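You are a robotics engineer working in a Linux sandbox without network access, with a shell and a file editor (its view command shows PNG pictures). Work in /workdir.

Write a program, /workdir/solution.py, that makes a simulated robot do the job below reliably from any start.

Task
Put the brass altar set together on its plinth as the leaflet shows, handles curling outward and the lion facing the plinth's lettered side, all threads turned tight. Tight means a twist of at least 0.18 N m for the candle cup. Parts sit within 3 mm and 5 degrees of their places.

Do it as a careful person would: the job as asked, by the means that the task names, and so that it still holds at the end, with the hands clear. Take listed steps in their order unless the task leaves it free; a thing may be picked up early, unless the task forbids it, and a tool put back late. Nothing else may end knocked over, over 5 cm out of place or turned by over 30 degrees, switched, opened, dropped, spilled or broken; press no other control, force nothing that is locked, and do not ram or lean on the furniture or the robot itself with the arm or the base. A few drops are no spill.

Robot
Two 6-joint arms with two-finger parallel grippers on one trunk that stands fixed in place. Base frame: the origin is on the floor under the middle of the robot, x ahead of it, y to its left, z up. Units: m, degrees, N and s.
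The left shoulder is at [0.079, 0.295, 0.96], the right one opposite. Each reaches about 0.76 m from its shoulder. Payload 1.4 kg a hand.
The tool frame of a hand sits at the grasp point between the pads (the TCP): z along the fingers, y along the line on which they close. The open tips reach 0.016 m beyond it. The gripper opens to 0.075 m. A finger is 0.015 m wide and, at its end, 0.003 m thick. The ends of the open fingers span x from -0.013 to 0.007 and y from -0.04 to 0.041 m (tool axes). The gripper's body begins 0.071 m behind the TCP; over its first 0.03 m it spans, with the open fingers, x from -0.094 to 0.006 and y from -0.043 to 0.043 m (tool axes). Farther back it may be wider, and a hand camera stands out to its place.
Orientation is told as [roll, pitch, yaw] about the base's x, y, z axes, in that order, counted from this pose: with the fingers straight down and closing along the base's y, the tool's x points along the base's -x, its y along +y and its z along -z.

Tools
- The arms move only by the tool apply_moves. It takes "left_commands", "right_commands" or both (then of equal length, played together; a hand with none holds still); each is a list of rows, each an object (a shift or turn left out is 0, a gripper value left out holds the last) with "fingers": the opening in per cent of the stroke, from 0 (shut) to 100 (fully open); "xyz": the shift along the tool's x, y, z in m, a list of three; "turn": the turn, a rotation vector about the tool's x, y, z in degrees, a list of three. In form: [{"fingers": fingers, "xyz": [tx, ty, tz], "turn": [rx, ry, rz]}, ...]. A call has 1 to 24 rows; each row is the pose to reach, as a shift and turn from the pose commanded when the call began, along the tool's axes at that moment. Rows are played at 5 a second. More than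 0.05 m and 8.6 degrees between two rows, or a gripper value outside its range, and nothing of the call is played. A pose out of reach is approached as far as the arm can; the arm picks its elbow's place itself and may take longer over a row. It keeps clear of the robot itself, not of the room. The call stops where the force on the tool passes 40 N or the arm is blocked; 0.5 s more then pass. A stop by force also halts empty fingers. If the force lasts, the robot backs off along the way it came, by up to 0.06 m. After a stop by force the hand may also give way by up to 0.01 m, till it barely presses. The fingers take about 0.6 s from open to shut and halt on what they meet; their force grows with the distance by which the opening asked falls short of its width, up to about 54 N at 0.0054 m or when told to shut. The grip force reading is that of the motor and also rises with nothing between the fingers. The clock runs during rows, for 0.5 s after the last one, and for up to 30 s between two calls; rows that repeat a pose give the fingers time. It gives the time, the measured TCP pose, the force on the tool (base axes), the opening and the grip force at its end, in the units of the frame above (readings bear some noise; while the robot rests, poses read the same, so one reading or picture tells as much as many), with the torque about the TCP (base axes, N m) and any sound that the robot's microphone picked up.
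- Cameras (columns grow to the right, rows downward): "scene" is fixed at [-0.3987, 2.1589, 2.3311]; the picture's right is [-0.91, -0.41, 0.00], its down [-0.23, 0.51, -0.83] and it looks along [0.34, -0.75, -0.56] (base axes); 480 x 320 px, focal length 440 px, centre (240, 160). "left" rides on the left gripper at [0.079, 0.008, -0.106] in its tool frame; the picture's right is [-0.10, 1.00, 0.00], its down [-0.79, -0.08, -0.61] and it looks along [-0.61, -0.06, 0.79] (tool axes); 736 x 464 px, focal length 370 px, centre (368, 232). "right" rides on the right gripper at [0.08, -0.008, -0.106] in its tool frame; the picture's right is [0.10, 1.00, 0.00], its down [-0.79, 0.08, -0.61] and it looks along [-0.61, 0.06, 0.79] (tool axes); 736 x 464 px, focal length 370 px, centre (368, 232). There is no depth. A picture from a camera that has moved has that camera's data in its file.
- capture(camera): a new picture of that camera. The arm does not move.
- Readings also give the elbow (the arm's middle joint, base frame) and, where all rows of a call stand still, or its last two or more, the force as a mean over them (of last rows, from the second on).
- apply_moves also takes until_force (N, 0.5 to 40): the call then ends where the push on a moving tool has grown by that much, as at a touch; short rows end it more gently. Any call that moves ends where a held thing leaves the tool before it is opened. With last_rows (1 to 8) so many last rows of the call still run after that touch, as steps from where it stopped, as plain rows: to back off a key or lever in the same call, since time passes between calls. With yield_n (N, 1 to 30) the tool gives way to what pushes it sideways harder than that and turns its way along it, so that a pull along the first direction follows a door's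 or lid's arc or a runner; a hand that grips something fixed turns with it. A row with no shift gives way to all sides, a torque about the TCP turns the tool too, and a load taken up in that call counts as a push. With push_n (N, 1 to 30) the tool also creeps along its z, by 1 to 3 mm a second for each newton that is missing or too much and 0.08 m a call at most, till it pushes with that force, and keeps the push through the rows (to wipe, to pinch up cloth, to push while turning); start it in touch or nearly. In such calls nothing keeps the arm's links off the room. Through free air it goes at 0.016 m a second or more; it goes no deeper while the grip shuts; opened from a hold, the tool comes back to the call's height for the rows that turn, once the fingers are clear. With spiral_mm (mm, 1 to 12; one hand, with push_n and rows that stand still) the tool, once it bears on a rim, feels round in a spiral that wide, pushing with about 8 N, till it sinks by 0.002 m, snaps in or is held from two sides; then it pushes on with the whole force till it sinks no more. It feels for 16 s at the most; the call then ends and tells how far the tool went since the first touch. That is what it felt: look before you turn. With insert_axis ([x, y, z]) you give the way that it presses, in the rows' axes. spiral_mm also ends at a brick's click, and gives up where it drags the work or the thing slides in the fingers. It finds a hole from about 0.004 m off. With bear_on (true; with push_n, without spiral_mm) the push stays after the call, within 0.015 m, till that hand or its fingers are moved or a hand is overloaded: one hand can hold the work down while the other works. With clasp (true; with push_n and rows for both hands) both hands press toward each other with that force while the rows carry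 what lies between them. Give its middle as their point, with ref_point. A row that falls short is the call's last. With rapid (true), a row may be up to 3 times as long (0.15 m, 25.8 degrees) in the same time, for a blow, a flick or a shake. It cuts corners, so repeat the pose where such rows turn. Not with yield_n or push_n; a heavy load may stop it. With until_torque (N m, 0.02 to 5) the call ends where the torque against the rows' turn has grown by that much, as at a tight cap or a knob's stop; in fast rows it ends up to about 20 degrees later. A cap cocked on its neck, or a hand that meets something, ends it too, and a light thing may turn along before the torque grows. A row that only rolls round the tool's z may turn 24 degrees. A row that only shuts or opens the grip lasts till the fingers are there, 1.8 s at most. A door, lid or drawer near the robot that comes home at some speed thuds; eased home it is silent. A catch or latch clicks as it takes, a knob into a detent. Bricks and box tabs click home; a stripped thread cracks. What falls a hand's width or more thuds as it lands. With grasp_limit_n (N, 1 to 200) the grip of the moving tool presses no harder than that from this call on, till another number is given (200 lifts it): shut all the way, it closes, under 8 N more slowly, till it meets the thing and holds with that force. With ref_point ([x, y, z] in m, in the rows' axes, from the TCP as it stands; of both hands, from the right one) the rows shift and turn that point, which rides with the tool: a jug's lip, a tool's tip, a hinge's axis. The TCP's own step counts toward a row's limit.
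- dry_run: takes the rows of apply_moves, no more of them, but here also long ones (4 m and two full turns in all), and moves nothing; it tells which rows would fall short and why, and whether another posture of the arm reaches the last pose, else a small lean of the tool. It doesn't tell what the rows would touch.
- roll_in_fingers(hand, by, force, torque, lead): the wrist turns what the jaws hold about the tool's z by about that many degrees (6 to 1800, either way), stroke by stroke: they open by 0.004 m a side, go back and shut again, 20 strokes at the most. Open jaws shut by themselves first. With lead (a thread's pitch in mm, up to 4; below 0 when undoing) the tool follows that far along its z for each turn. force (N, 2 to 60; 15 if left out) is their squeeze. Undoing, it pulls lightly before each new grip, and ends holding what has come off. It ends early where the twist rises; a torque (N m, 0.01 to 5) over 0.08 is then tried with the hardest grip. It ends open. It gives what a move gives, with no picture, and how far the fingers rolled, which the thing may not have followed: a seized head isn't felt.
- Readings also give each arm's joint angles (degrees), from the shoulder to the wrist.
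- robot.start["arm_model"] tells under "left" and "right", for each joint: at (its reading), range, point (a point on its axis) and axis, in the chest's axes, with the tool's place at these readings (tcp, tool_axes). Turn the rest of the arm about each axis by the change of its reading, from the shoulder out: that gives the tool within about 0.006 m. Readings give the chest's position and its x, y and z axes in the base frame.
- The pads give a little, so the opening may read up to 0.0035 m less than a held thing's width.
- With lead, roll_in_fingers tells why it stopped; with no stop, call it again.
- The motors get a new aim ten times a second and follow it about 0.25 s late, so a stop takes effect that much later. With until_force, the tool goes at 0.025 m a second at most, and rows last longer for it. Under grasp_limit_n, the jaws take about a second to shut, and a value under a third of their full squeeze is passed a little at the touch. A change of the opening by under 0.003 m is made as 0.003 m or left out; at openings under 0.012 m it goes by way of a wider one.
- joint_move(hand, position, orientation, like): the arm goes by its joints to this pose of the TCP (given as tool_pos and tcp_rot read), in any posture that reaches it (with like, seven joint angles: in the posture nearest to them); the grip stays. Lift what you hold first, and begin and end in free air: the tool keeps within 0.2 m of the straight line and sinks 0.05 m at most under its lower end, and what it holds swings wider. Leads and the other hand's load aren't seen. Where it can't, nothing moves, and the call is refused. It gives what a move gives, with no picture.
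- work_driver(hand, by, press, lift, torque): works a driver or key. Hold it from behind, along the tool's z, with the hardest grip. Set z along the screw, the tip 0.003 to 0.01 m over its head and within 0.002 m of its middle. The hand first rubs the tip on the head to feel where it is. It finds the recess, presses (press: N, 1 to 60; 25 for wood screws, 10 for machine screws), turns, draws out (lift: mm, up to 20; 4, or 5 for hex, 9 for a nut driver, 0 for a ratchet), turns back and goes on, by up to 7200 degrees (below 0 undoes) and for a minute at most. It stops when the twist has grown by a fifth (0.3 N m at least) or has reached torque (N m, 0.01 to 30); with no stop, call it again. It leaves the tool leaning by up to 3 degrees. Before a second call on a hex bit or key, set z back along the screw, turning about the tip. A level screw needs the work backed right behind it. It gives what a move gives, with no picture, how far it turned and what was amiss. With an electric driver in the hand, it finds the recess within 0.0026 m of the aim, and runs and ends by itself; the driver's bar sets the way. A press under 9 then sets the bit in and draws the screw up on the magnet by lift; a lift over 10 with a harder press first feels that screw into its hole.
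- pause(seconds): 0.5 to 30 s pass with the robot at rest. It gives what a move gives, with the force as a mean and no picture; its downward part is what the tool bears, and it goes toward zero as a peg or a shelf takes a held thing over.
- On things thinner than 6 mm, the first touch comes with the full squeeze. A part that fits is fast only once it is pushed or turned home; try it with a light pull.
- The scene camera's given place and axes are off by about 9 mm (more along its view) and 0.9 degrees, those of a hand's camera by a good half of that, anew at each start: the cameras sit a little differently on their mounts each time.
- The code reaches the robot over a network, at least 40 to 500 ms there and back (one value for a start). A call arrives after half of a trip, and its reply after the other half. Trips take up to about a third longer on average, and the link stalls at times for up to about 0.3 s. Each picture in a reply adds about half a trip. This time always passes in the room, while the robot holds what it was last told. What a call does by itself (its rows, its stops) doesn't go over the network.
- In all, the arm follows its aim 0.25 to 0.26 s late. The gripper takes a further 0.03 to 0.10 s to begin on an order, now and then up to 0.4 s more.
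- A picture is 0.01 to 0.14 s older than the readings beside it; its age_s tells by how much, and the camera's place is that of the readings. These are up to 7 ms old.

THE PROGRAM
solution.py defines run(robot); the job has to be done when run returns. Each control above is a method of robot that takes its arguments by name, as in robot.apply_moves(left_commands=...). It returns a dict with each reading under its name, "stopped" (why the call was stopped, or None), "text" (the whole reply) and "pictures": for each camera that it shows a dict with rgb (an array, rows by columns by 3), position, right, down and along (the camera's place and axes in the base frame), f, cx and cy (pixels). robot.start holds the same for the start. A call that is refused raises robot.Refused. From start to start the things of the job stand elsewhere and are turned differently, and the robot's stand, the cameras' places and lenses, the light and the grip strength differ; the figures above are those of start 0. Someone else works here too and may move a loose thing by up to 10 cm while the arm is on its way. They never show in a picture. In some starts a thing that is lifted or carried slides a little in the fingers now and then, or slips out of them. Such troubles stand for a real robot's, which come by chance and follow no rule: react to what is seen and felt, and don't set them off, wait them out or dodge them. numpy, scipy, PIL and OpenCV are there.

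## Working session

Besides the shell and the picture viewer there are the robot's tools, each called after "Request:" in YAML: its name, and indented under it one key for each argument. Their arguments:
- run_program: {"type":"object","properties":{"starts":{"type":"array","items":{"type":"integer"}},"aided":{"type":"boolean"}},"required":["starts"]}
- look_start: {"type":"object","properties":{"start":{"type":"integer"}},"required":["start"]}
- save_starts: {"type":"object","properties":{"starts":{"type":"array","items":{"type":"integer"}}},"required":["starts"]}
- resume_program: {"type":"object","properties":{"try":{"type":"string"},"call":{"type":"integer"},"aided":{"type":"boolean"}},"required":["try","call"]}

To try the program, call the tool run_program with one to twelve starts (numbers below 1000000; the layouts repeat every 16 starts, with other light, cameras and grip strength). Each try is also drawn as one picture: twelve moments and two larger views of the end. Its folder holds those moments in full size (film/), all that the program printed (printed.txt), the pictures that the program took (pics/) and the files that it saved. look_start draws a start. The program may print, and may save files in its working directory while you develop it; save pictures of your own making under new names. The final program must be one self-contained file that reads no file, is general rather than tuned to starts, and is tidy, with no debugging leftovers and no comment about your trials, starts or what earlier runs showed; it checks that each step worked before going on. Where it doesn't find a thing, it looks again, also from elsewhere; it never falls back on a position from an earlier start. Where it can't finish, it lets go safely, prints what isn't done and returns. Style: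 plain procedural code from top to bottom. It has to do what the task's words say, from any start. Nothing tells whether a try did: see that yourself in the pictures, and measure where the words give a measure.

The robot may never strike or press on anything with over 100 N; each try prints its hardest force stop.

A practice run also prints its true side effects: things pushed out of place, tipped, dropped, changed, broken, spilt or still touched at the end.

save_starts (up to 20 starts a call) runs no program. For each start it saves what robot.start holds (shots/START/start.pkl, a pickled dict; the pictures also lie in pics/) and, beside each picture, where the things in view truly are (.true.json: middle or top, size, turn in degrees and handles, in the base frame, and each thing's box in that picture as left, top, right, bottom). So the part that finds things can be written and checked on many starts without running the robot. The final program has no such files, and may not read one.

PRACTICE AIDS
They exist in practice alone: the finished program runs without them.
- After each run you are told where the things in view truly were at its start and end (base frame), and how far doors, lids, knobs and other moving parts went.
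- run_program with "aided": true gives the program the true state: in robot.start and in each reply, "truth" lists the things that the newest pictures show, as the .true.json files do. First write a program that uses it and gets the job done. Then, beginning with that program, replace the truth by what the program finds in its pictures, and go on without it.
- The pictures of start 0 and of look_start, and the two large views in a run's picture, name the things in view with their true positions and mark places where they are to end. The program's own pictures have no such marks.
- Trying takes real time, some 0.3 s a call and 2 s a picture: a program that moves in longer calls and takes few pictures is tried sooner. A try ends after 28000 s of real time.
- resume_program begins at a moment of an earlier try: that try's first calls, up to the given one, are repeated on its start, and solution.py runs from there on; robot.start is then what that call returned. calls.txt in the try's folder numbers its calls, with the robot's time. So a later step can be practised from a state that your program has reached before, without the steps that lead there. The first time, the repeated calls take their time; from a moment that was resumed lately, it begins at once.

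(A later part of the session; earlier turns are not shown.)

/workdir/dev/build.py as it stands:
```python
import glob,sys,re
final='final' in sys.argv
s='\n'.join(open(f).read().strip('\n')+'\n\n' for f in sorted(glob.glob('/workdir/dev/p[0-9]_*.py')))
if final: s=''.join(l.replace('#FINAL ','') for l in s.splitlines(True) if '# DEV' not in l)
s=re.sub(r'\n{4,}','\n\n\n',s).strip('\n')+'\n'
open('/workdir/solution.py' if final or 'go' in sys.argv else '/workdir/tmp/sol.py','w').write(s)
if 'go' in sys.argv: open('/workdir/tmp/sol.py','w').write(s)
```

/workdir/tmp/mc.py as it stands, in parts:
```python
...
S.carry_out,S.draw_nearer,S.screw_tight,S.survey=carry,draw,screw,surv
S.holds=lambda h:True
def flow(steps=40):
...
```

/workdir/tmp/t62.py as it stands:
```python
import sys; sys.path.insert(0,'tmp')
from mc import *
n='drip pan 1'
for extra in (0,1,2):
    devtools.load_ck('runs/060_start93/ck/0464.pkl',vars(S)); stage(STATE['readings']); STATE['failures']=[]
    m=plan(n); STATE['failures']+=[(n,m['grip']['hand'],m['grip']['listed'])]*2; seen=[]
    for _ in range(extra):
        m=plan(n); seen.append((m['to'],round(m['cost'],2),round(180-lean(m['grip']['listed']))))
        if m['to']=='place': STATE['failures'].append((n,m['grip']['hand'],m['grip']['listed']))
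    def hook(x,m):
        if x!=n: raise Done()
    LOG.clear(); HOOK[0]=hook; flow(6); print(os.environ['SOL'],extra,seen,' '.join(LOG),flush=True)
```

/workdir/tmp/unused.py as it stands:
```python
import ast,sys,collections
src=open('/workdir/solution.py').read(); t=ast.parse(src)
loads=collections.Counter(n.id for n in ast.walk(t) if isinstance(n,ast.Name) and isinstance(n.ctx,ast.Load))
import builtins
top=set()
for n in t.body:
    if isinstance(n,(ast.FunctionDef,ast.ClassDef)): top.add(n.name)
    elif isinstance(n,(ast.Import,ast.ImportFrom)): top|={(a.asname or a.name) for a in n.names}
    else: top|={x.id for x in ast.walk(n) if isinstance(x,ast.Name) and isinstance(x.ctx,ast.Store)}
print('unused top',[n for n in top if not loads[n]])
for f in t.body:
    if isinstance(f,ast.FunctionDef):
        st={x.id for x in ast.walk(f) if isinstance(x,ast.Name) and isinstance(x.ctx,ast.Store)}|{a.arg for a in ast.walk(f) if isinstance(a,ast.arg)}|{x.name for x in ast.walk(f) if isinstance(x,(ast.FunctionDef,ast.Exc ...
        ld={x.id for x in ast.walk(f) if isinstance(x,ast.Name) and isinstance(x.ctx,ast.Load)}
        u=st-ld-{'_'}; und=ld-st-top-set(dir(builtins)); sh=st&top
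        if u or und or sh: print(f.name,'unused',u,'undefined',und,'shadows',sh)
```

```bash
cd /workdir && rm tmp/exp_on && grep -E "MOVE|SETB|seated\?|PLACED|misfit" runs/061_start95/trace.txt | cut -c1-150
python3 dev/build.py final && python3 tmp/unused.py | grep -v shadows; awk 'length>120{print FILENAME": "FNR": "length}' solution.py; grep -nE "DEV|trace\(|devtools|open\(|pickle" solution.py; diff old/final_059.py solution.py
cp tmp/sol.py tmp/sol_b.py; (TAG=c SOL=tmp/sol_b.py timeout 200 python3 tmp/mc.py base 3 13 & TAG=c SOL=tmp/sol_b.py timeout 200 python3 tmp/mc.py base 15 8; wait)
```

```text
[382 0 992] MOVE lid left place 1.11 58.00 30.20 30.11
[417 746 1132] seated? [-0.64 -1.01  7.28] 1.47
[438 783 1235] seated? [-1.36 -0.21  7.55] 1.10
[458 819 1338] seated? [-0.45  0.45  7.6 ] 0.68
[480 856 1446] seated? [0.1  0.53 7.59] 0.68
[485 863 1469] PLACED lid
[485 863 1469]   misfit lid [-0.38 -0.2  -0.12] 0.84
unused top ['run']
1609,1612c1609,1611
< def taking_costs(name):
<     """The cost of each grip on a part as it lies; grips that have failed cost more."""
<     costs = station_costs(name, world(name)[None], grasps_on(name), lift_for(name))[0]
<     tools = grasps_of(PARTS[name])[0]
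---
> def failure_costs(name, tools):
>     """What each hand's grasps cost more, wherever the part is taken, for being like ones that have failed on it."""
>     costs = np.zeros(2 * len(tools))
1615c1614,1622
<         costs = costs + 0.6 * (failed == name) * np.concatenate([near & (side == hand) for side in SIDES])
---
>         costs += 0.6 * (failed == name) * np.concatenate([near & (side == hand) for side in SIDES])
>     return costs
> 
> 
> def repeat_costs(name, poses):
>     """What poses on the table cost more for being where the part was set down before, so that no round is endless."""
>     centres, costs = apply(poses, MODELS[PARTS[name]]["centre"][None])[:, 0], np.zeros(len(poses))
>     for part, spot in STATE["set_down"]:
>         costs += 0.3 * (part == name) * (np.linalg.norm((centres - spot)[:, :2], axis=1) < 0.04)
1618a1626,1631
> def taking_costs(name):
>     """The cost of each grip on a part as it lies."""
>     grasps = grasps_on(name)
>     return station_costs(name, world(name)[None], grasps, lift_for(name))[0] + failure_costs(name, grasps[0])
> 
> 
1642c1655,1656
<         poses, table = np.concatenate(poses), stations.min(1)
---
>         poses = np.concatenate(poses)
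>         table = stations.min(1) + failure_costs(name, grasps[0]) + repeat_costs(name, poses)[:, None]
2018a2033
>     STATE["set_down"].append((name, centre_of(name)))
2069c2084
<     kept up by the fingers is left to slide home."""
---
>     kept up by the fingers is left to slide home; the lid, which cannot topple, from a little higher at each attempt."""
2089,2090c2104,2105
<         off = (world(name) - aim(rest))[:3, 3]
<         if off[2] < 0.0025 or attempt and off[2] + 0.002 < depth < 0.01:
---
>         off, entered = (world(name) - aim(rest))[:3, 3], 0.003 - 0.001 * attempt if name == "lid" else 0.002
>         if off[2] < 0.0025 or attempt and off[2] + entered < depth < 0.01:
2415c2430
<     STATE.update(failures=[], cleared=[], last_seen={}, tight=set(), doubted=set(), surveys=0,
---
>     STATE.update(failures=[], set_down=[], cleared=[], last_seen={}, tight=set(), doubted=set(), surveys=0,Traceback (most recent call last):
  File "/workdir/tmp/mc.py", line 52, in <module>
    ok=flow(); print(s,ok,round(time.time()-t0),' '.join(LOG),flush=True)
  File "/workdir/tmp/mc.py", line 37, in flow
    try: S.next_step()
         ~~~~~~~~~~~^^
  File "/workdir/tmp/sol_b.py", line 2400, in next_step
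    check_held([FRAMES[left[0]]["parent"]], left[0])
    ~~~~~~~~~~^^^^^^^^^^^^^^^^^^^^^^^^^^^^^^^^^^^^^^
  File "/workdir/tmp/sol_b.py", line 1981, in check_held
    make_sure(hands, name, wide=True)
    ~~~~~~~~~^^^^^^^^^^^^^^^^^^^^^^^^
  File "/workdir/tmp/sol_b.py", line 1904, in make_sure
    found = observe(hands, name, wider, cov)
  File "/workdir/tmp/sol_b.py", line 1869, in observe
    views, cov = [look(hand) for hand in hands], looseness(focus) if cov is None else cov
                  ~~~~^^^^^^
  File "/workdir/tmp/sol_b.py", line 649, in look
    picture = STATE["robot"].capture(camera=hand)["pictures"][hand]
              ~~~~~^^^^^^^^^
KeyError: 'robot'
Traceback (most recent call last):
  File "/workdir/tmp/mc.py", line 52, in <module>
    ok=flow(); print(s,ok,round(time.time()-t0),' '.join(LOG),flush=True)
  File "/workdir/tmp/mc.py", line 37, in flow
    try: S.next_step()
         ~~~~~~~~~~~^^
  File "/workdir/tmp/sol_b.py", line 2400, in next_step
    check_held([FRAMES[left[0]]["parent"]], left[0])
    ~~~~~~~~~~^^^^^^^^^^^^^^^^^^^^^^^^^^^^^^^^^^^^^^
  File "/workdir/tmp/sol_b.py", line 1981, in check_held
    make_sure(hands, name, wide=True)
    ~~~~~~~~~^^^^^^^^^^^^^^^^^^^^^^^^
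  File "/workdir/tmp/sol_b.py", line 1904, in make_sure
    found = observe(hands, name, wider, cov)
  File "/workdir/tmp/sol_b.py", line 1869, in observe
    views, cov = [look(hand) for hand in hands], looseness(focus) if cov is None else cov
                  ~~~~^^^^^^
  File "/workdir/tmp/sol_b.py", line 649, in look
    picture = STATE["robot"].capture(camera=hand)["pictures"][hand]
              ~~~~~^^^^^^^^^
KeyError: 'robot'
```

```bash
cd /workdir && sed -i 's/^S.holds=lambda h:True/S.holds=lambda h:True; S.check_held=lambda *a:None/' tmp/mc.py && (TAG=c SOL=tmp/sol_b.py timeout 100 python3 tmp/mc.py base 3 & TAG=c SOL=tmp/sol_b.py timeout 100 python3 tmp/mc.py base 15; wait); ls tmp/exp_on 2>&1; grep -c DEV solution.py; cp solution.py old/final_062.py; cp -r dev old/dev_062
```

```text
15 True 55 DRAW h2 cup2:L1.4>t censer:L0.1>p ash cup:L0.2>p h1:R2.1>o h1:L0.2>p h2:L3.4>t h2:R1.5>p lid:L1.1>p st1:R0.3>p st2:L0.7>p pan1:R0.3>p pan2:L0.3>p cup1:R0.3>p cup2:L0.2>p
3 True 70 h1:L4.9>t cup2:L1.1>t censer:L0.0>p ash cup:L0.2>p h1:R2.2>o h1:L0.2>p h2:L2.7>p lid:L0.0>p st1:R0.5>p st2:R1.5>p pan1:R0.3>p pan2:L0.3>p cup1:L1.3>t cup1:R0.2>p cup2:L0.0>p
ls: cannot access 'tmp/exp_on': No such file or directory
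0
```

Request:
run_program:
  starts: [105,106,107,108,109,110,111,112,113,115]

```text
start 105: the program ran to its end; ended at 1602 s after 788 calls; force stops 0; side effects: none; picture: runs/062_start105/film.png
truly, at the start (base frame, m): wooden plinth middle [0.48, 0.063, 0.757], turned -88.0 degrees; brass censer middle [0.607, 0.4, 0.788], turned -177.0 degrees; copper ash cup middle [0.619, 0.107, 0.763], turned -102.0 degrees; lion lid middle [0.417, 0.418, 0.771], turned 163.0 degrees; curled handle middle [0.341, 0.325, 0.747], turned 78.0 degrees; brass candlestick middle [0.594, -0.188, 0.806], turned -156.0 degrees; drip pan middle [0.63, -0.039, 0.748], turned 81.0 degrees; curled handle middle [0.603, 0.202, 0.747], turned -118.0 degrees; brass candlestick middle [0.484, -0.255, 0.806], turned -22.0 degrees; drip pan middle [0.547, -0.411, 0.748], turned -69.0 degrees; candle cup middle [0.325, -0.094, 0.755], turned -63.0 degrees; candle cup middle [0.38, 0.195, 0.755], turned -175.0 degrees
truly, at the end (base frame, m): wooden plinth middle [0.48, 0.063, 0.757], turned -88.0 degrees; brass censer middle [0.479, 0.064, 0.815], turned -87.0 degrees; copper ash cup middle [0.479, 0.064, 0.853], turned -99.0 degrees; lion lid middle [0.479, 0.065, 0.899], turned -87.0 degrees; curled handle middle [0.476, 0.118, 0.86], turned 94.0 degrees; brass candlestick middle [0.475, 0.193, 0.832], turned -180.0 degrees; drip pan middle [0.475, 0.193, 0.879], turned 66.0 degrees; curled handle middle [0.482, 0.009, 0.86], turned -87.0 degrees; brass candlestick middle [0.484, -0.067, 0.832], turned 0.0 degrees; drip pan middle [0.483, -0.066, 0.879], turned -9.0 degrees; candle cup middle [0.484, -0.067, 0.905], turned -140.0 degrees; candle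 cup middle [0.475, 0.193, 0.905], turned -161.0 degrees
Setback: the lid is not where it should be
The altar set is put together.

start 106: the program ran to its end; ended at 2045 s after 1279 calls; force stops 0; side effects: none; picture: runs/062_start106/film.png
truly, at the start (base frame, m): wooden plinth middle [0.505, 0.15, 0.757], turned -90.0 degrees; brass censer middle [0.495, 0.489, 0.788], turned 163.0 degrees; copper ash cup middle [0.391, 0.302, 0.763], turned 23.0 degrees; lion lid middle [0.379, 0.39, 0.771], turned -82.0 degrees; curled handle middle [0.404, 0.005, 0.747], turned 27.0 degrees; brass candlestick middle [0.695, -0.157, 0.806], turned -12.0 degrees; drip pan middle [0.375, -0.15, 0.748], turned 23.0 degrees; curled handle middle [0.302, 0.005, 0.747], turned 100.0 degrees; brass candlestick middle [0.629, -0.248, 0.806], turned 93.0 degrees; drip pan middle [0.434, -0.331, 0.748], turned -54.0 degrees; candle cup middle [0.6, -0.006, 0.755], turned 162.0 degrees; candle cup middle [0.471, -0.089, 0.755], turned -155.0 degrees
truly, at the end (base frame, m): wooden plinth middle [0.505, 0.15, 0.757], turned -90.0 degrees; brass censer middle [0.505, 0.151, 0.815], turned -90.0 degrees; copper ash cup middle [0.506, 0.151, 0.853], turned 53.0 degrees; lion lid middle [0.507, 0.152, 0.899], turned -91.0 degrees; curled handle middle [0.506, 0.205, 0.86], turned 90.0 degrees; brass candlestick middle [0.505, 0.28, 0.832], turned -2.0 degrees; drip pan middle [0.505, 0.279, 0.879], turned 66.0 degrees; curled handle middle [0.505, 0.096, 0.86], turned -90.0 degrees; brass candlestick middle [0.505, 0.02, 0.832], turned 88.0 degrees; drip pan middle [0.506, 0.02, 0.879], turned 35.0 degrees; candle cup middle [0.505, 0.28, 0.905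], turned -179.0 degrees; candle cup middle [0.505, 0.02, 0.905], turned 143.0 degrees
Setback: the censer does not go into its place
Setback: the censer does not go into its place
The altar set is put together.

start 107: the program ran to its end; ended at 1551 s after 752 calls; force stops 0; side effects: none; picture: runs/062_start107/film.png
truly, at the start (base frame, m): wooden plinth middle [0.478, 0.179, 0.757], turned -85.0 degrees; brass censer middle [0.664, 0.507, 0.788], turned 155.0 degrees; copper ash cup middle [0.339, 0.346, 0.763], turned 91.0 degrees; lion lid middle [0.507, 0.465, 0.771], turned -171.0 degrees; curled handle middle [0.331, 0.033, 0.747], turned -131.0 degrees; brass candlestick middle [0.6, -0.128, 0.806], turned 10.0 degrees; drip pan middle [0.653, 0.156, 0.748], turned 173.0 degrees; curled handle middle [0.362, 0.434, 0.747], turned -153.0 degrees; brass candlestick middle [0.638, -0.269, 0.806], turned 48.0 degrees; drip pan middle [0.441, -0.222, 0.748], turned 22.0 degrees; candle cup middle [0.321, 0.286, 0.755], turned 54.0 degrees; candle cup middle [0.495, -0.104, 0.755], turned 4.0 degrees
truly, at the end (base frame, m): wooden plinth middle [0.478, 0.179, 0.757], turned -85.0 degrees; brass censer middle [0.478, 0.18, 0.815], turned -85.0 degrees; copper ash cup middle [0.479, 0.179, 0.853], turned -10.0 degrees; lion lid middle [0.479, 0.179, 0.899], turned -85.0 degrees; curled handle middle [0.483, 0.126, 0.86], turned -85.0 degrees; brass candlestick middle [0.466, 0.309, 0.832], turned 4.0 degrees; drip pan middle [0.467, 0.309, 0.879], turned -113.0 degrees; curled handle middle [0.473, 0.235, 0.86], turned 96.0 degrees; brass candlestick middle [0.489, 0.05, 0.832], turned 94.0 degrees; drip pan middle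 [0.489, 0.05, 0.879], turned 87.0 degrees; candle cup middle [0.466, 0.309, 0.905], turned -163.0 degrees; candle cup middle [0.489, 0.05, 0.905], turned -150.0 degrees
Setback: the handle 2 has slid in the fingers
The altar set is put together.

start 108: the program ran to its end; ended at 1706 s after 903 calls; force stops 0; side effects: none; picture: runs/062_start108/film.png
truly, at the start (base frame, m): wooden plinth middle [0.466, 0.085, 0.757], turned -90.0 degrees; brass censer middle [0.553, 0.438, 0.788], turned 51.0 degrees; copper ash cup middle [0.354, 0.301, 0.763], turned -13.0 degrees; lion lid middle [0.612, 0.31, 0.771], turned 89.0 degrees; curled handle middle [0.27, 0.301, 0.747], turned 2.0 degrees; brass candlestick middle [0.578, -0.273, 0.806], turned -6.0 degrees; drip pan middle [0.33, -0.191, 0.748], turned -48.0 degrees; curled handle middle [0.336, 0.43, 0.747], turned 46.0 degrees; brass candlestick middle [0.318, -0.288, 0.806], turned 174.0 degrees; drip pan middle [0.583, -0.157, 0.748], turned 83.0 degrees; candle cup middle [0.613, 0.153, 0.755], turned -95.0 degrees; candle cup middle [0.331, -0.044, 0.755], turned -79.0 degrees
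truly, at the end (base frame, m): wooden plinth middle [0.467, 0.085, 0.757], turned -90.0 degrees; brass censer middle [0.466, 0.085, 0.815], turned -91.0 degrees; copper ash cup middle [0.466, 0.084, 0.853], turned 16.0 degrees; lion lid middle [0.466, 0.084, 0.899], turned -91.0 degrees; curled handle middle [0.465, 0.03, 0.86], turned -90.0 degrees; brass candlestick middle [0.467, 0.215, 0.832], turned -2.0 degrees; drip pan middle [0.467, -0.045, 0.879], turned -23.0 degrees; curled handle middle [0.467, 0.139, 0.86], turned 88.0 degrees; brass candlestick middle [0.467, -0.045, 0.832], turned -2.0 degrees; drip pan middle [0.467, 0.215, 0.879], turned 123.0 degrees; candle cup middle [0.467, 0.215, 0.905], turned 142.0 degrees; candle cup middle [0.467, -0.045, 0.905], turned -121.0 degrees
Setback: the left arm was stopped on its way: stopped in row 5 (left hand): the held thing left the tool; the commanded pose is now the measured one
Setback: the right arm was stopped on its way: stopped in row 5 (right hand): the held thing left the tool; the commanded pose is now the measured one
The altar set is put together.

start 109: the program ran to its end; ended at 1624 s after 882 calls; force stops 0; side effects: none; picture: runs/062_start109/film.png
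truly, at the start (base frame, m): wooden plinth middle [0.554, 0.119, 0.757], turned -89.0 degrees; brass censer middle [0.596, 0.453, 0.788], turned 121.0 degrees; copper ash cup middle [0.433, 0.343, 0.763], turned -165.0 degrees; lion lid middle [0.676, 0.198, 0.771], turned 71.0 degrees; curled handle middle [0.362, 0.104, 0.747], turned -172.0 degrees; brass candlestick middle [0.68, -0.048, 0.806], turned 113.0 degrees; drip pan middle [0.414, -0.156, 0.748], turned 58.0 degrees; curled handle middle [0.572, -0.116, 0.747], turned -103.0 degrees; brass candlestick middle [0.568, -0.203, 0.806], turned -76.0 degrees; drip pan middle [0.484, -0.322, 0.748], turned 72.0 degrees; candle cup middle [0.424, 0.036, 0.755], turned -20.0 degrees; candle cup middle [0.398, 0.25, 0.755], turned -124.0 degrees
truly, at the end (base frame, m): wooden plinth middle [0.554, 0.119, 0.757], turned -89.0 degrees; brass censer middle [0.554, 0.118, 0.815], turned -89.0 degrees; copper ash cup middle [0.554, 0.118, 0.853], turned 130.0 degrees; lion lid middle [0.554, 0.118, 0.899], turned -89.0 degrees; curled handle middle [0.553, 0.173, 0.86], turned 91.0 degrees; brass candlestick middle [0.552, 0.249, 0.832], turned 89.0 degrees; drip pan middle [0.552, 0.248, 0.879], turned 104.0 degrees; curled handle middle [0.555, 0.064, 0.86], turned -89.0 degrees; brass candlestick middle [0.556, -0.011, 0.832], turned 0.0 degrees; drip pan middle [0.556, -0.012, 0.879], turned 144.0 degrees; candle cup middle [0.556, -0.011, 0.905], turned -158.0 degrees; candle cup middle [0.552, 0.249, 0.905], turned -45.0 degrees
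Setback: the candle cup 2 is not where it should be
The altar set is put together.

start 110: the program ran to its end; ended at 1873 s after 939 calls; force stops 0; side effects: none; picture: runs/062_start110/film.png
truly, at the start (base frame, m): wooden plinth middle [0.505, 0.2, 0.757], turned -90.0 degrees; brass censer middle [0.687, 0.551, 0.788], turned 150.0 degrees; copper ash cup middle [0.669, 0.269, 0.763], turned 162.0 degrees; lion lid middle [0.504, 0.451, 0.771], turned 103.0 degrees; curled handle middle [0.411, 0.28, 0.747], turned 170.0 degrees; brass candlestick middle [0.571, -0.034, 0.806], turned -77.0 degrees; drip pan middle [0.658, 0.095, 0.748], turned 154.0 degrees; curled handle middle [0.363, 0.02, 0.747], turned 41.0 degrees; brass candlestick middle [0.434, -0.199, 0.806], turned 113.0 degrees; drip pan middle [0.45, -0.087, 0.748], turned -147.0 degrees; candle cup middle [0.344, 0.13, 0.755], turned 130.0 degrees; candle cup middle [0.354, -0.133, 0.755], turned -90.0 degrees
truly, at the end (base frame, m): wooden plinth middle [0.505, 0.2, 0.757], turned -90.0 degrees; brass censer middle [0.505, 0.201, 0.815], turned -90.0 degrees; copper ash cup middle [0.505, 0.2, 0.853], turned 144.0 degrees; lion lid middle [0.505, 0.201, 0.899], turned -90.0 degrees; curled handle middle [0.505, 0.255, 0.86], turned 90.0 degrees; brass candlestick middle [0.505, 0.33, 0.832], turned -92.0 degrees; drip pan middle [0.505, 0.329, 0.879], turned 156.0 degrees; curled handle middle [0.505, 0.146, 0.86], turned -90.0 degrees; brass candlestick middle [0.505, 0.07, 0.832], turned 88.0 degrees; drip pan middle [0.506, 0.069, 0.879], turned -161.0 degrees; candle cup middle [0.505, 0.33, 0.905], turned 144.0 degrees; candle cup middle [0.505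, 0.07, 0.905], turned -137.0 degrees
Setback: the left arm was stopped on its way: stopped in row 4 (left hand): the held thing left the tool; the commanded pose is now the measured one
Setback: the drip pan 1 is not where it should be
The altar set is put together.

start 111: the program ran to its end; ended at 1947 s after 970 calls; force stops 0; side effects: none; picture: runs/062_start111/film.png
truly, at the start (base frame, m): wooden plinth middle [0.499, 0.133, 0.757], turned -90.0 degrees; copper ash cup middle [0.359, 0.339, 0.763], turned 4.0 degrees; lion lid middle [0.53, 0.493, 0.771], turned 65.0 degrees; curled handle middle [0.468, -0.093, 0.747], turned 64.0 degrees; brass candlestick middle [0.536, -0.212, 0.806], turned 149.0 degrees; drip pan middle [0.396, -0.194, 0.748], turned 18.0 degrees; curled handle middle [0.609, 0.164, 0.747], turned 0.0 degrees; brass candlestick middle [0.495, -0.316, 0.806], turned 14.0 degrees; drip pan middle [0.353, 0.016, 0.748], turned 112.0 degrees; candle cup middle [0.602, 0.035, 0.755], turned 99.0 degrees; candle cup middle [0.381, -0.088, 0.755], turned 77.0 degrees
truly, at the end (base frame, m): wooden plinth middle [0.499, 0.133, 0.757], turned -90.0 degrees; brass censer middle [0.499, 0.133, 0.815], turned -90.0 degrees; copper ash cup middle [0.498, 0.133, 0.853], turned 19.0 degrees; lion lid middle [0.498, 0.132, 0.899], turned -91.0 degrees; curled handle middle [0.499, 0.079, 0.86], turned -90.0 degrees; brass candlestick middle [0.498, 0.263, 0.832], turned 179.0 degrees; drip pan middle [0.5, 0.003, 0.879], turned -30.0 degrees; curled handle middle [0.498, 0.188, 0.86], turned 90.0 degrees; brass candlestick middle [0.5, 0.003, 0.832], turned -91.0 degrees; drip pan middle [0.498, 0.264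, 0.879], turned -9.0 degrees; candle cup middle [0.498, 0.263, 0.905], turned 125.0 degrees; candle cup middle [0.5, 0.003, 0.905], turned 143.0 degrees
Setback: the handle 2 is not where it should be
Setback: the left arm was stopped on its way: it fell short of its aim
Setback: the left arm was stopped on its way: it fell short of its aim
The altar set is put together.

start 112: the program ran to its end; ended at 1952 s after 989 calls; force stops 0; side effects: none; picture: runs/062_start112/film.png
truly, at the start (base frame, m): wooden plinth middle [0.576, 0.152, 0.757], turned -89.0 degrees; brass censer middle [0.651, 0.491, 0.788], turned -75.0 degrees; copper ash cup middle [0.366, 0.229, 0.763], turned -4.0 degrees; lion lid middle [0.491, 0.389, 0.771], turned -2.0 degrees; curled handle middle [0.533, 0.549, 0.747], turned -100.0 degrees; brass candlestick middle [0.612, -0.145, 0.806], turned -150.0 degrees; drip pan middle [0.501, -0.122, 0.748], turned 55.0 degrees; curled handle middle [0.446, 0.278, 0.747], turned 55.0 degrees; brass candlestick middle [0.518, -0.218, 0.806], turned 90.0 degrees; drip pan middle [0.397, 0.007, 0.748], turned -169.0 degrees; candle cup middle [0.359, 0.375, 0.755], turned -83.0 degrees; candle cup middle [0.743, 0.092, 0.755], turned 85.0 degrees
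truly, at the end (base frame, m): wooden plinth middle [0.576, 0.152, 0.757], turned -89.0 degrees; brass censer middle [0.576, 0.153, 0.815], turned -89.0 degrees; copper ash cup middle [0.575, 0.153, 0.853], turned 59.0 degrees; lion lid middle [0.576, 0.154, 0.899], turned -90.0 degrees; curled handle middle [0.575, 0.208, 0.86], turned 92.0 degrees; brass candlestick middle [0.574, 0.282, 0.832], turned 179.0 degrees; drip pan middle [0.579, 0.023, 0.879], turned 67.0 degrees; curled handle middle [0.577, 0.099, 0.86], turned -89.0 degrees; brass candlestick middle [0.578, 0.022, 0.832], turned 89.0 degrees; drip pan middle [0.574, 0.283, 0.879], turned -171.0 degrees; candle cup middle [0.574, 0.282, 0.905], turned 174.0 degrees; candle cup middle [0.578, 0.022, 0.905], turned -120.0 degrees
The altar set is put together.

start 113: the program ran to its end; ended at 1974 s after 1050 calls; force stops 0; side effects: none; picture: runs/062_start113/film.png
truly, at the start (base frame, m): wooden plinth middle [0.555, 0.2, 0.757], turned -90.0 degrees; brass censer middle [0.632, 0.504, 0.788], turned 140.0 degrees; copper ash cup middle [0.362, 0.433, 0.763], turned 94.0 degrees; lion lid middle [0.454, 0.47, 0.771], turned 132.0 degrees; curled handle middle [0.46, 0.215, 0.747], turned 50.0 degrees; brass candlestick middle [0.702, -0.014, 0.806], turned -130.0 degrees; drip pan middle [0.447, -0.091, 0.748], turned -89.0 degrees; curled handle middle [0.352, 0.346, 0.747], turned -129.0 degrees; brass candlestick middle [0.703, -0.19, 0.806], turned 5.0 degrees; drip pan middle [0.423, 0.013, 0.748], turned 24.0 degrees; candle cup middle [0.459, 0.12, 0.755], turned 176.0 degrees; candle cup middle [0.447, 0.351, 0.755], turned 156.0 degrees
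truly, at the end (base frame, m): wooden plinth middle [0.556, 0.2, 0.757], turned -90.0 degrees; brass censer middle [0.556, 0.2, 0.815], turned -90.0 degrees; copper ash cup middle [0.557, 0.201, 0.853], turned 110.0 degrees; lion lid middle [0.558, 0.201, 0.899], turned -91.0 degrees; curled handle middle [0.556, 0.146, 0.86], turned -90.0 degrees; brass candlestick middle [0.556, 0.33, 0.832], turned -92.0 degrees; drip pan middle [0.556, 0.07, 0.879], turned -77.0 degrees; curled handle middle [0.556, 0.255, 0.86], turned 92.0 degrees; brass candlestick middle [0.555, 0.07, 0.832], turned -2.0 degrees; drip pan middle [0.555, 0.33, 0.879], turned 7.0 degrees; candle cup middle [0.555, 0.07, 0.905], turned -179.0 degrees; candle cup middle [0.556, 0.33, 0.905], turned 152.0 degrees
Setback: the censer is not where it should be
Setback: the handle 1 is not where it should be
Setback: the handle 1 cannot be found
The altar set is put together.

start 115: the program ran to its end; ended at 1786 s after 875 calls; force stops 0; side effects: none; picture: runs/062_start115/film.png
truly, at the start (base frame, m): wooden plinth middle [0.505, 0.15, 0.757], turned -90.0 degrees; brass censer middle [0.659, 0.326, 0.788], turned -81.0 degrees; copper ash cup middle [0.51, 0.418, 0.763], turned -8.0 degrees; lion lid middle [0.364, 0.343, 0.771], turned -115.0 degrees; curled handle middle [0.402, 0.211, 0.747], turned -169.0 degrees; brass candlestick middle [0.543, -0.332, 0.806], turned -116.0 degrees; drip pan middle [0.358, -0.043, 0.748], turned -135.0 degrees; curled handle middle [0.649, 0.107, 0.747], turned 111.0 degrees; brass candlestick middle [0.637, -0.192, 0.806], turned 137.0 degrees; drip pan middle [0.489, -0.153, 0.748], turned -23.0 degrees; candle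 cup middle [0.614, 0.208, 0.755], turned 34.0 degrees; candle cup middle [0.39, 0.057, 0.755], turned -165.0 degrees
truly, at the end (base frame, m): wooden plinth middle [0.505, 0.15, 0.757], turned -90.0 degrees; brass censer middle [0.506, 0.15, 0.815], turned -90.0 degrees; copper ash cup middle [0.506, 0.151, 0.853], turned -22.0 degrees; lion lid middle [0.506, 0.152, 0.899], turned -90.0 degrees; curled handle middle [0.506, 0.205, 0.86], turned 91.0 degrees; brass candlestick middle [0.505, 0.02, 0.832], turned -92.0 degrees; drip pan middle [0.506, 0.28, 0.879], turned -116.0 degrees; curled handle middle [0.505, 0.096, 0.86], turned -90.0 degrees; brass candlestick middle [0.505, 0.28, 0.832], turned 178.0 degrees; drip pan middle [0.506, 0.02, 0.879], turned -9.0 degrees; candle cup middle [0.505, 0.28, 0.905], turned 59.0 degrees; candle cup middle [0.505, 0.02, 0.905], turned -178.0 degrees
The altar set is put together.
```

```bash
cd /workdir && cmp solution.py old/final_062.py && cmp solution.py runs/062_start115/solution.py && echo "solution.py is the file that ran" && python3 - <<'E'
import numpy as np
# plinth; censer; ash cup; lid; handles; sticks; pans; cups  (x, y in mm, turn)
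D={105:[(480,63,-88),(479,64,-87),(479,64),(479,65,-87),(476,118,94),(482,9,-87),(475,193,-180),(484,-67,0),(475,193),(483,-66),(475,193),(484,-67)],
106:[(505,150,-90),(505,151,-90),(506,151),(507,152,-91),(506,205,90),(505,96,-90),(505,280,-2),(505,20,88),(505,279),(506,20),(505,280),(505,20)],
107:[(478,179,-85),(478,180,-85),(479,179),(479,179,-85),(473,235,96),(483,126,-85),(466,309,4),(489,50,94),(467,309),(489,50),(466,309),(489,50)],
108:[(467,85,-90),(466,85,-91),(466,84),(466,84,-91),(467,139,88),(465,30,-90),(467,215,-2),(467,-45,-2),(467,215),(467,-45),(467,215),(467,-45)],
109:[(554,119,-89),(554,118,-89),(554,118),(554,118,-89),(553,173,91),(555,64,-89),(552,249,89),(556,-11,0),(552,248),(556,-12),(552,249),(556,-11)],
110:[(505,200,-90),(505,201,-90),(505,200),(505,201,-90),(505,255,90),(505,146,-90),(505,330,-92),(505,70,88),(505,329),(506,69),(505,330),(505,70)],
111:[(499,133,-90),(499,133,-90),(498,133),(498,132,-91),(498,188,90),(499,79,-90),(498,263,179),(500,3,-91),(498,264),(500,3),(498,263),(500,3)],
112:[(576,152,-89),(576,153,-89),(575,153),(576,154,-90),(575,208,92),(577,99,-89),(574,282,179),(578,22,89),(574,283),(579,23),(574,282),(578,22)],
113:[(556,200,-90),(556,200,-90),(557,201),(558,201,-91),(556,255,92),(556,146,-90),(556,330,-92),(555,70,-2),(555,330),(556,70),(556,330),(555,70)],
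115:[(505,150,-90),(506,150,-90),(506,151),(506,152,-90),(506,205,91),(505,96,-90),(505,280,178),(505,20,-92),(506,280),(506,20),(505,280),(505,20)]}
N='censer ash lid hL hR stL stR panL panR cupL cupR'.split(); O=[0,0,0,-54.5,54.5,-130,130,-130,130,-130,130]
for s,d in D.items():
    p=np.array(d[0][:2]); a=np.radians(d[0][2]); u=np.array([np.cos(a),np.sin(a)])
    e=[np.linalg.norm(np.array(q[:2])-p-o*u) for q,o in zip(d[1:],O)]
    w=lambda x,m:abs((x+m/2)%m-m/2); t=d[0][2]
    g=[w(d[1][2]-t,360),w(d[3][2]-t,360),w(d[4][2]-t-180,360),w(d[5][2]-t,360),w(d[6][2]-t,90),w(d[7][2]-t,90)]
    print(s,'worst %.1f mm (%s), %.0f deg'%(max(e),N[int(np.argmax(e))],max(g)))
E
```

```text
solution.py is the file that ran
105 worst 2.2 mm (lid), 2 deg
106 worst 2.8 mm (lid), 2 deg
107 worst 1.7 mm (hL), 1 deg
108 worst 2.1 mm (hR), 2 deg
109 worst 1.1 mm (panR), 2 deg
110 worst 1.4 mm (panR), 2 deg
111 worst 1.4 mm (lid), 1 deg
112 worst 2.0 mm (lid), 2 deg
113 worst 2.2 mm (lid), 2 deg
115 worst 2.2 mm (lid), 2 deg
```

View /workdir/runs/062_start106/film.png

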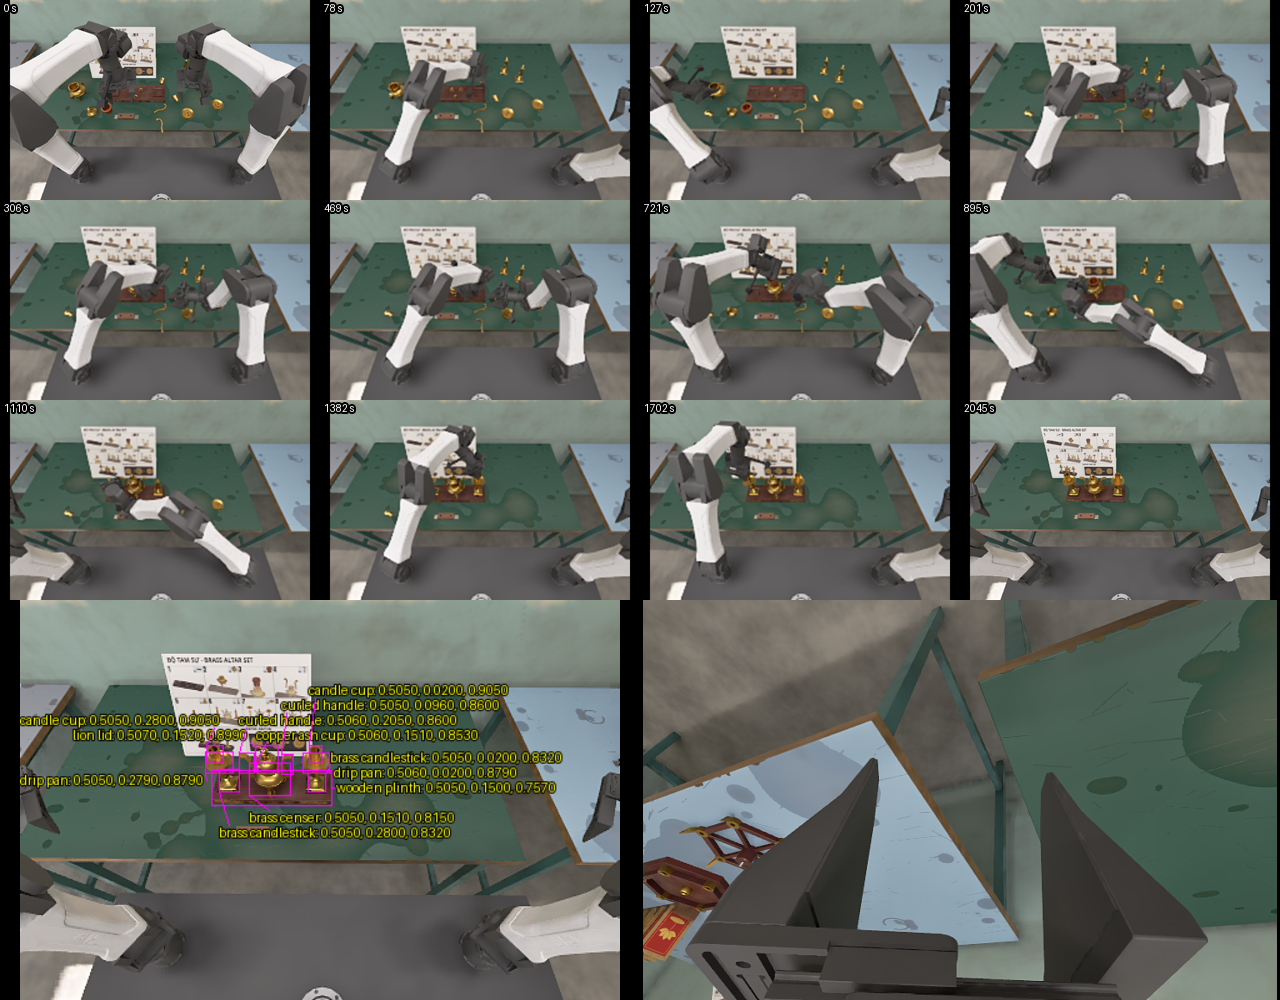

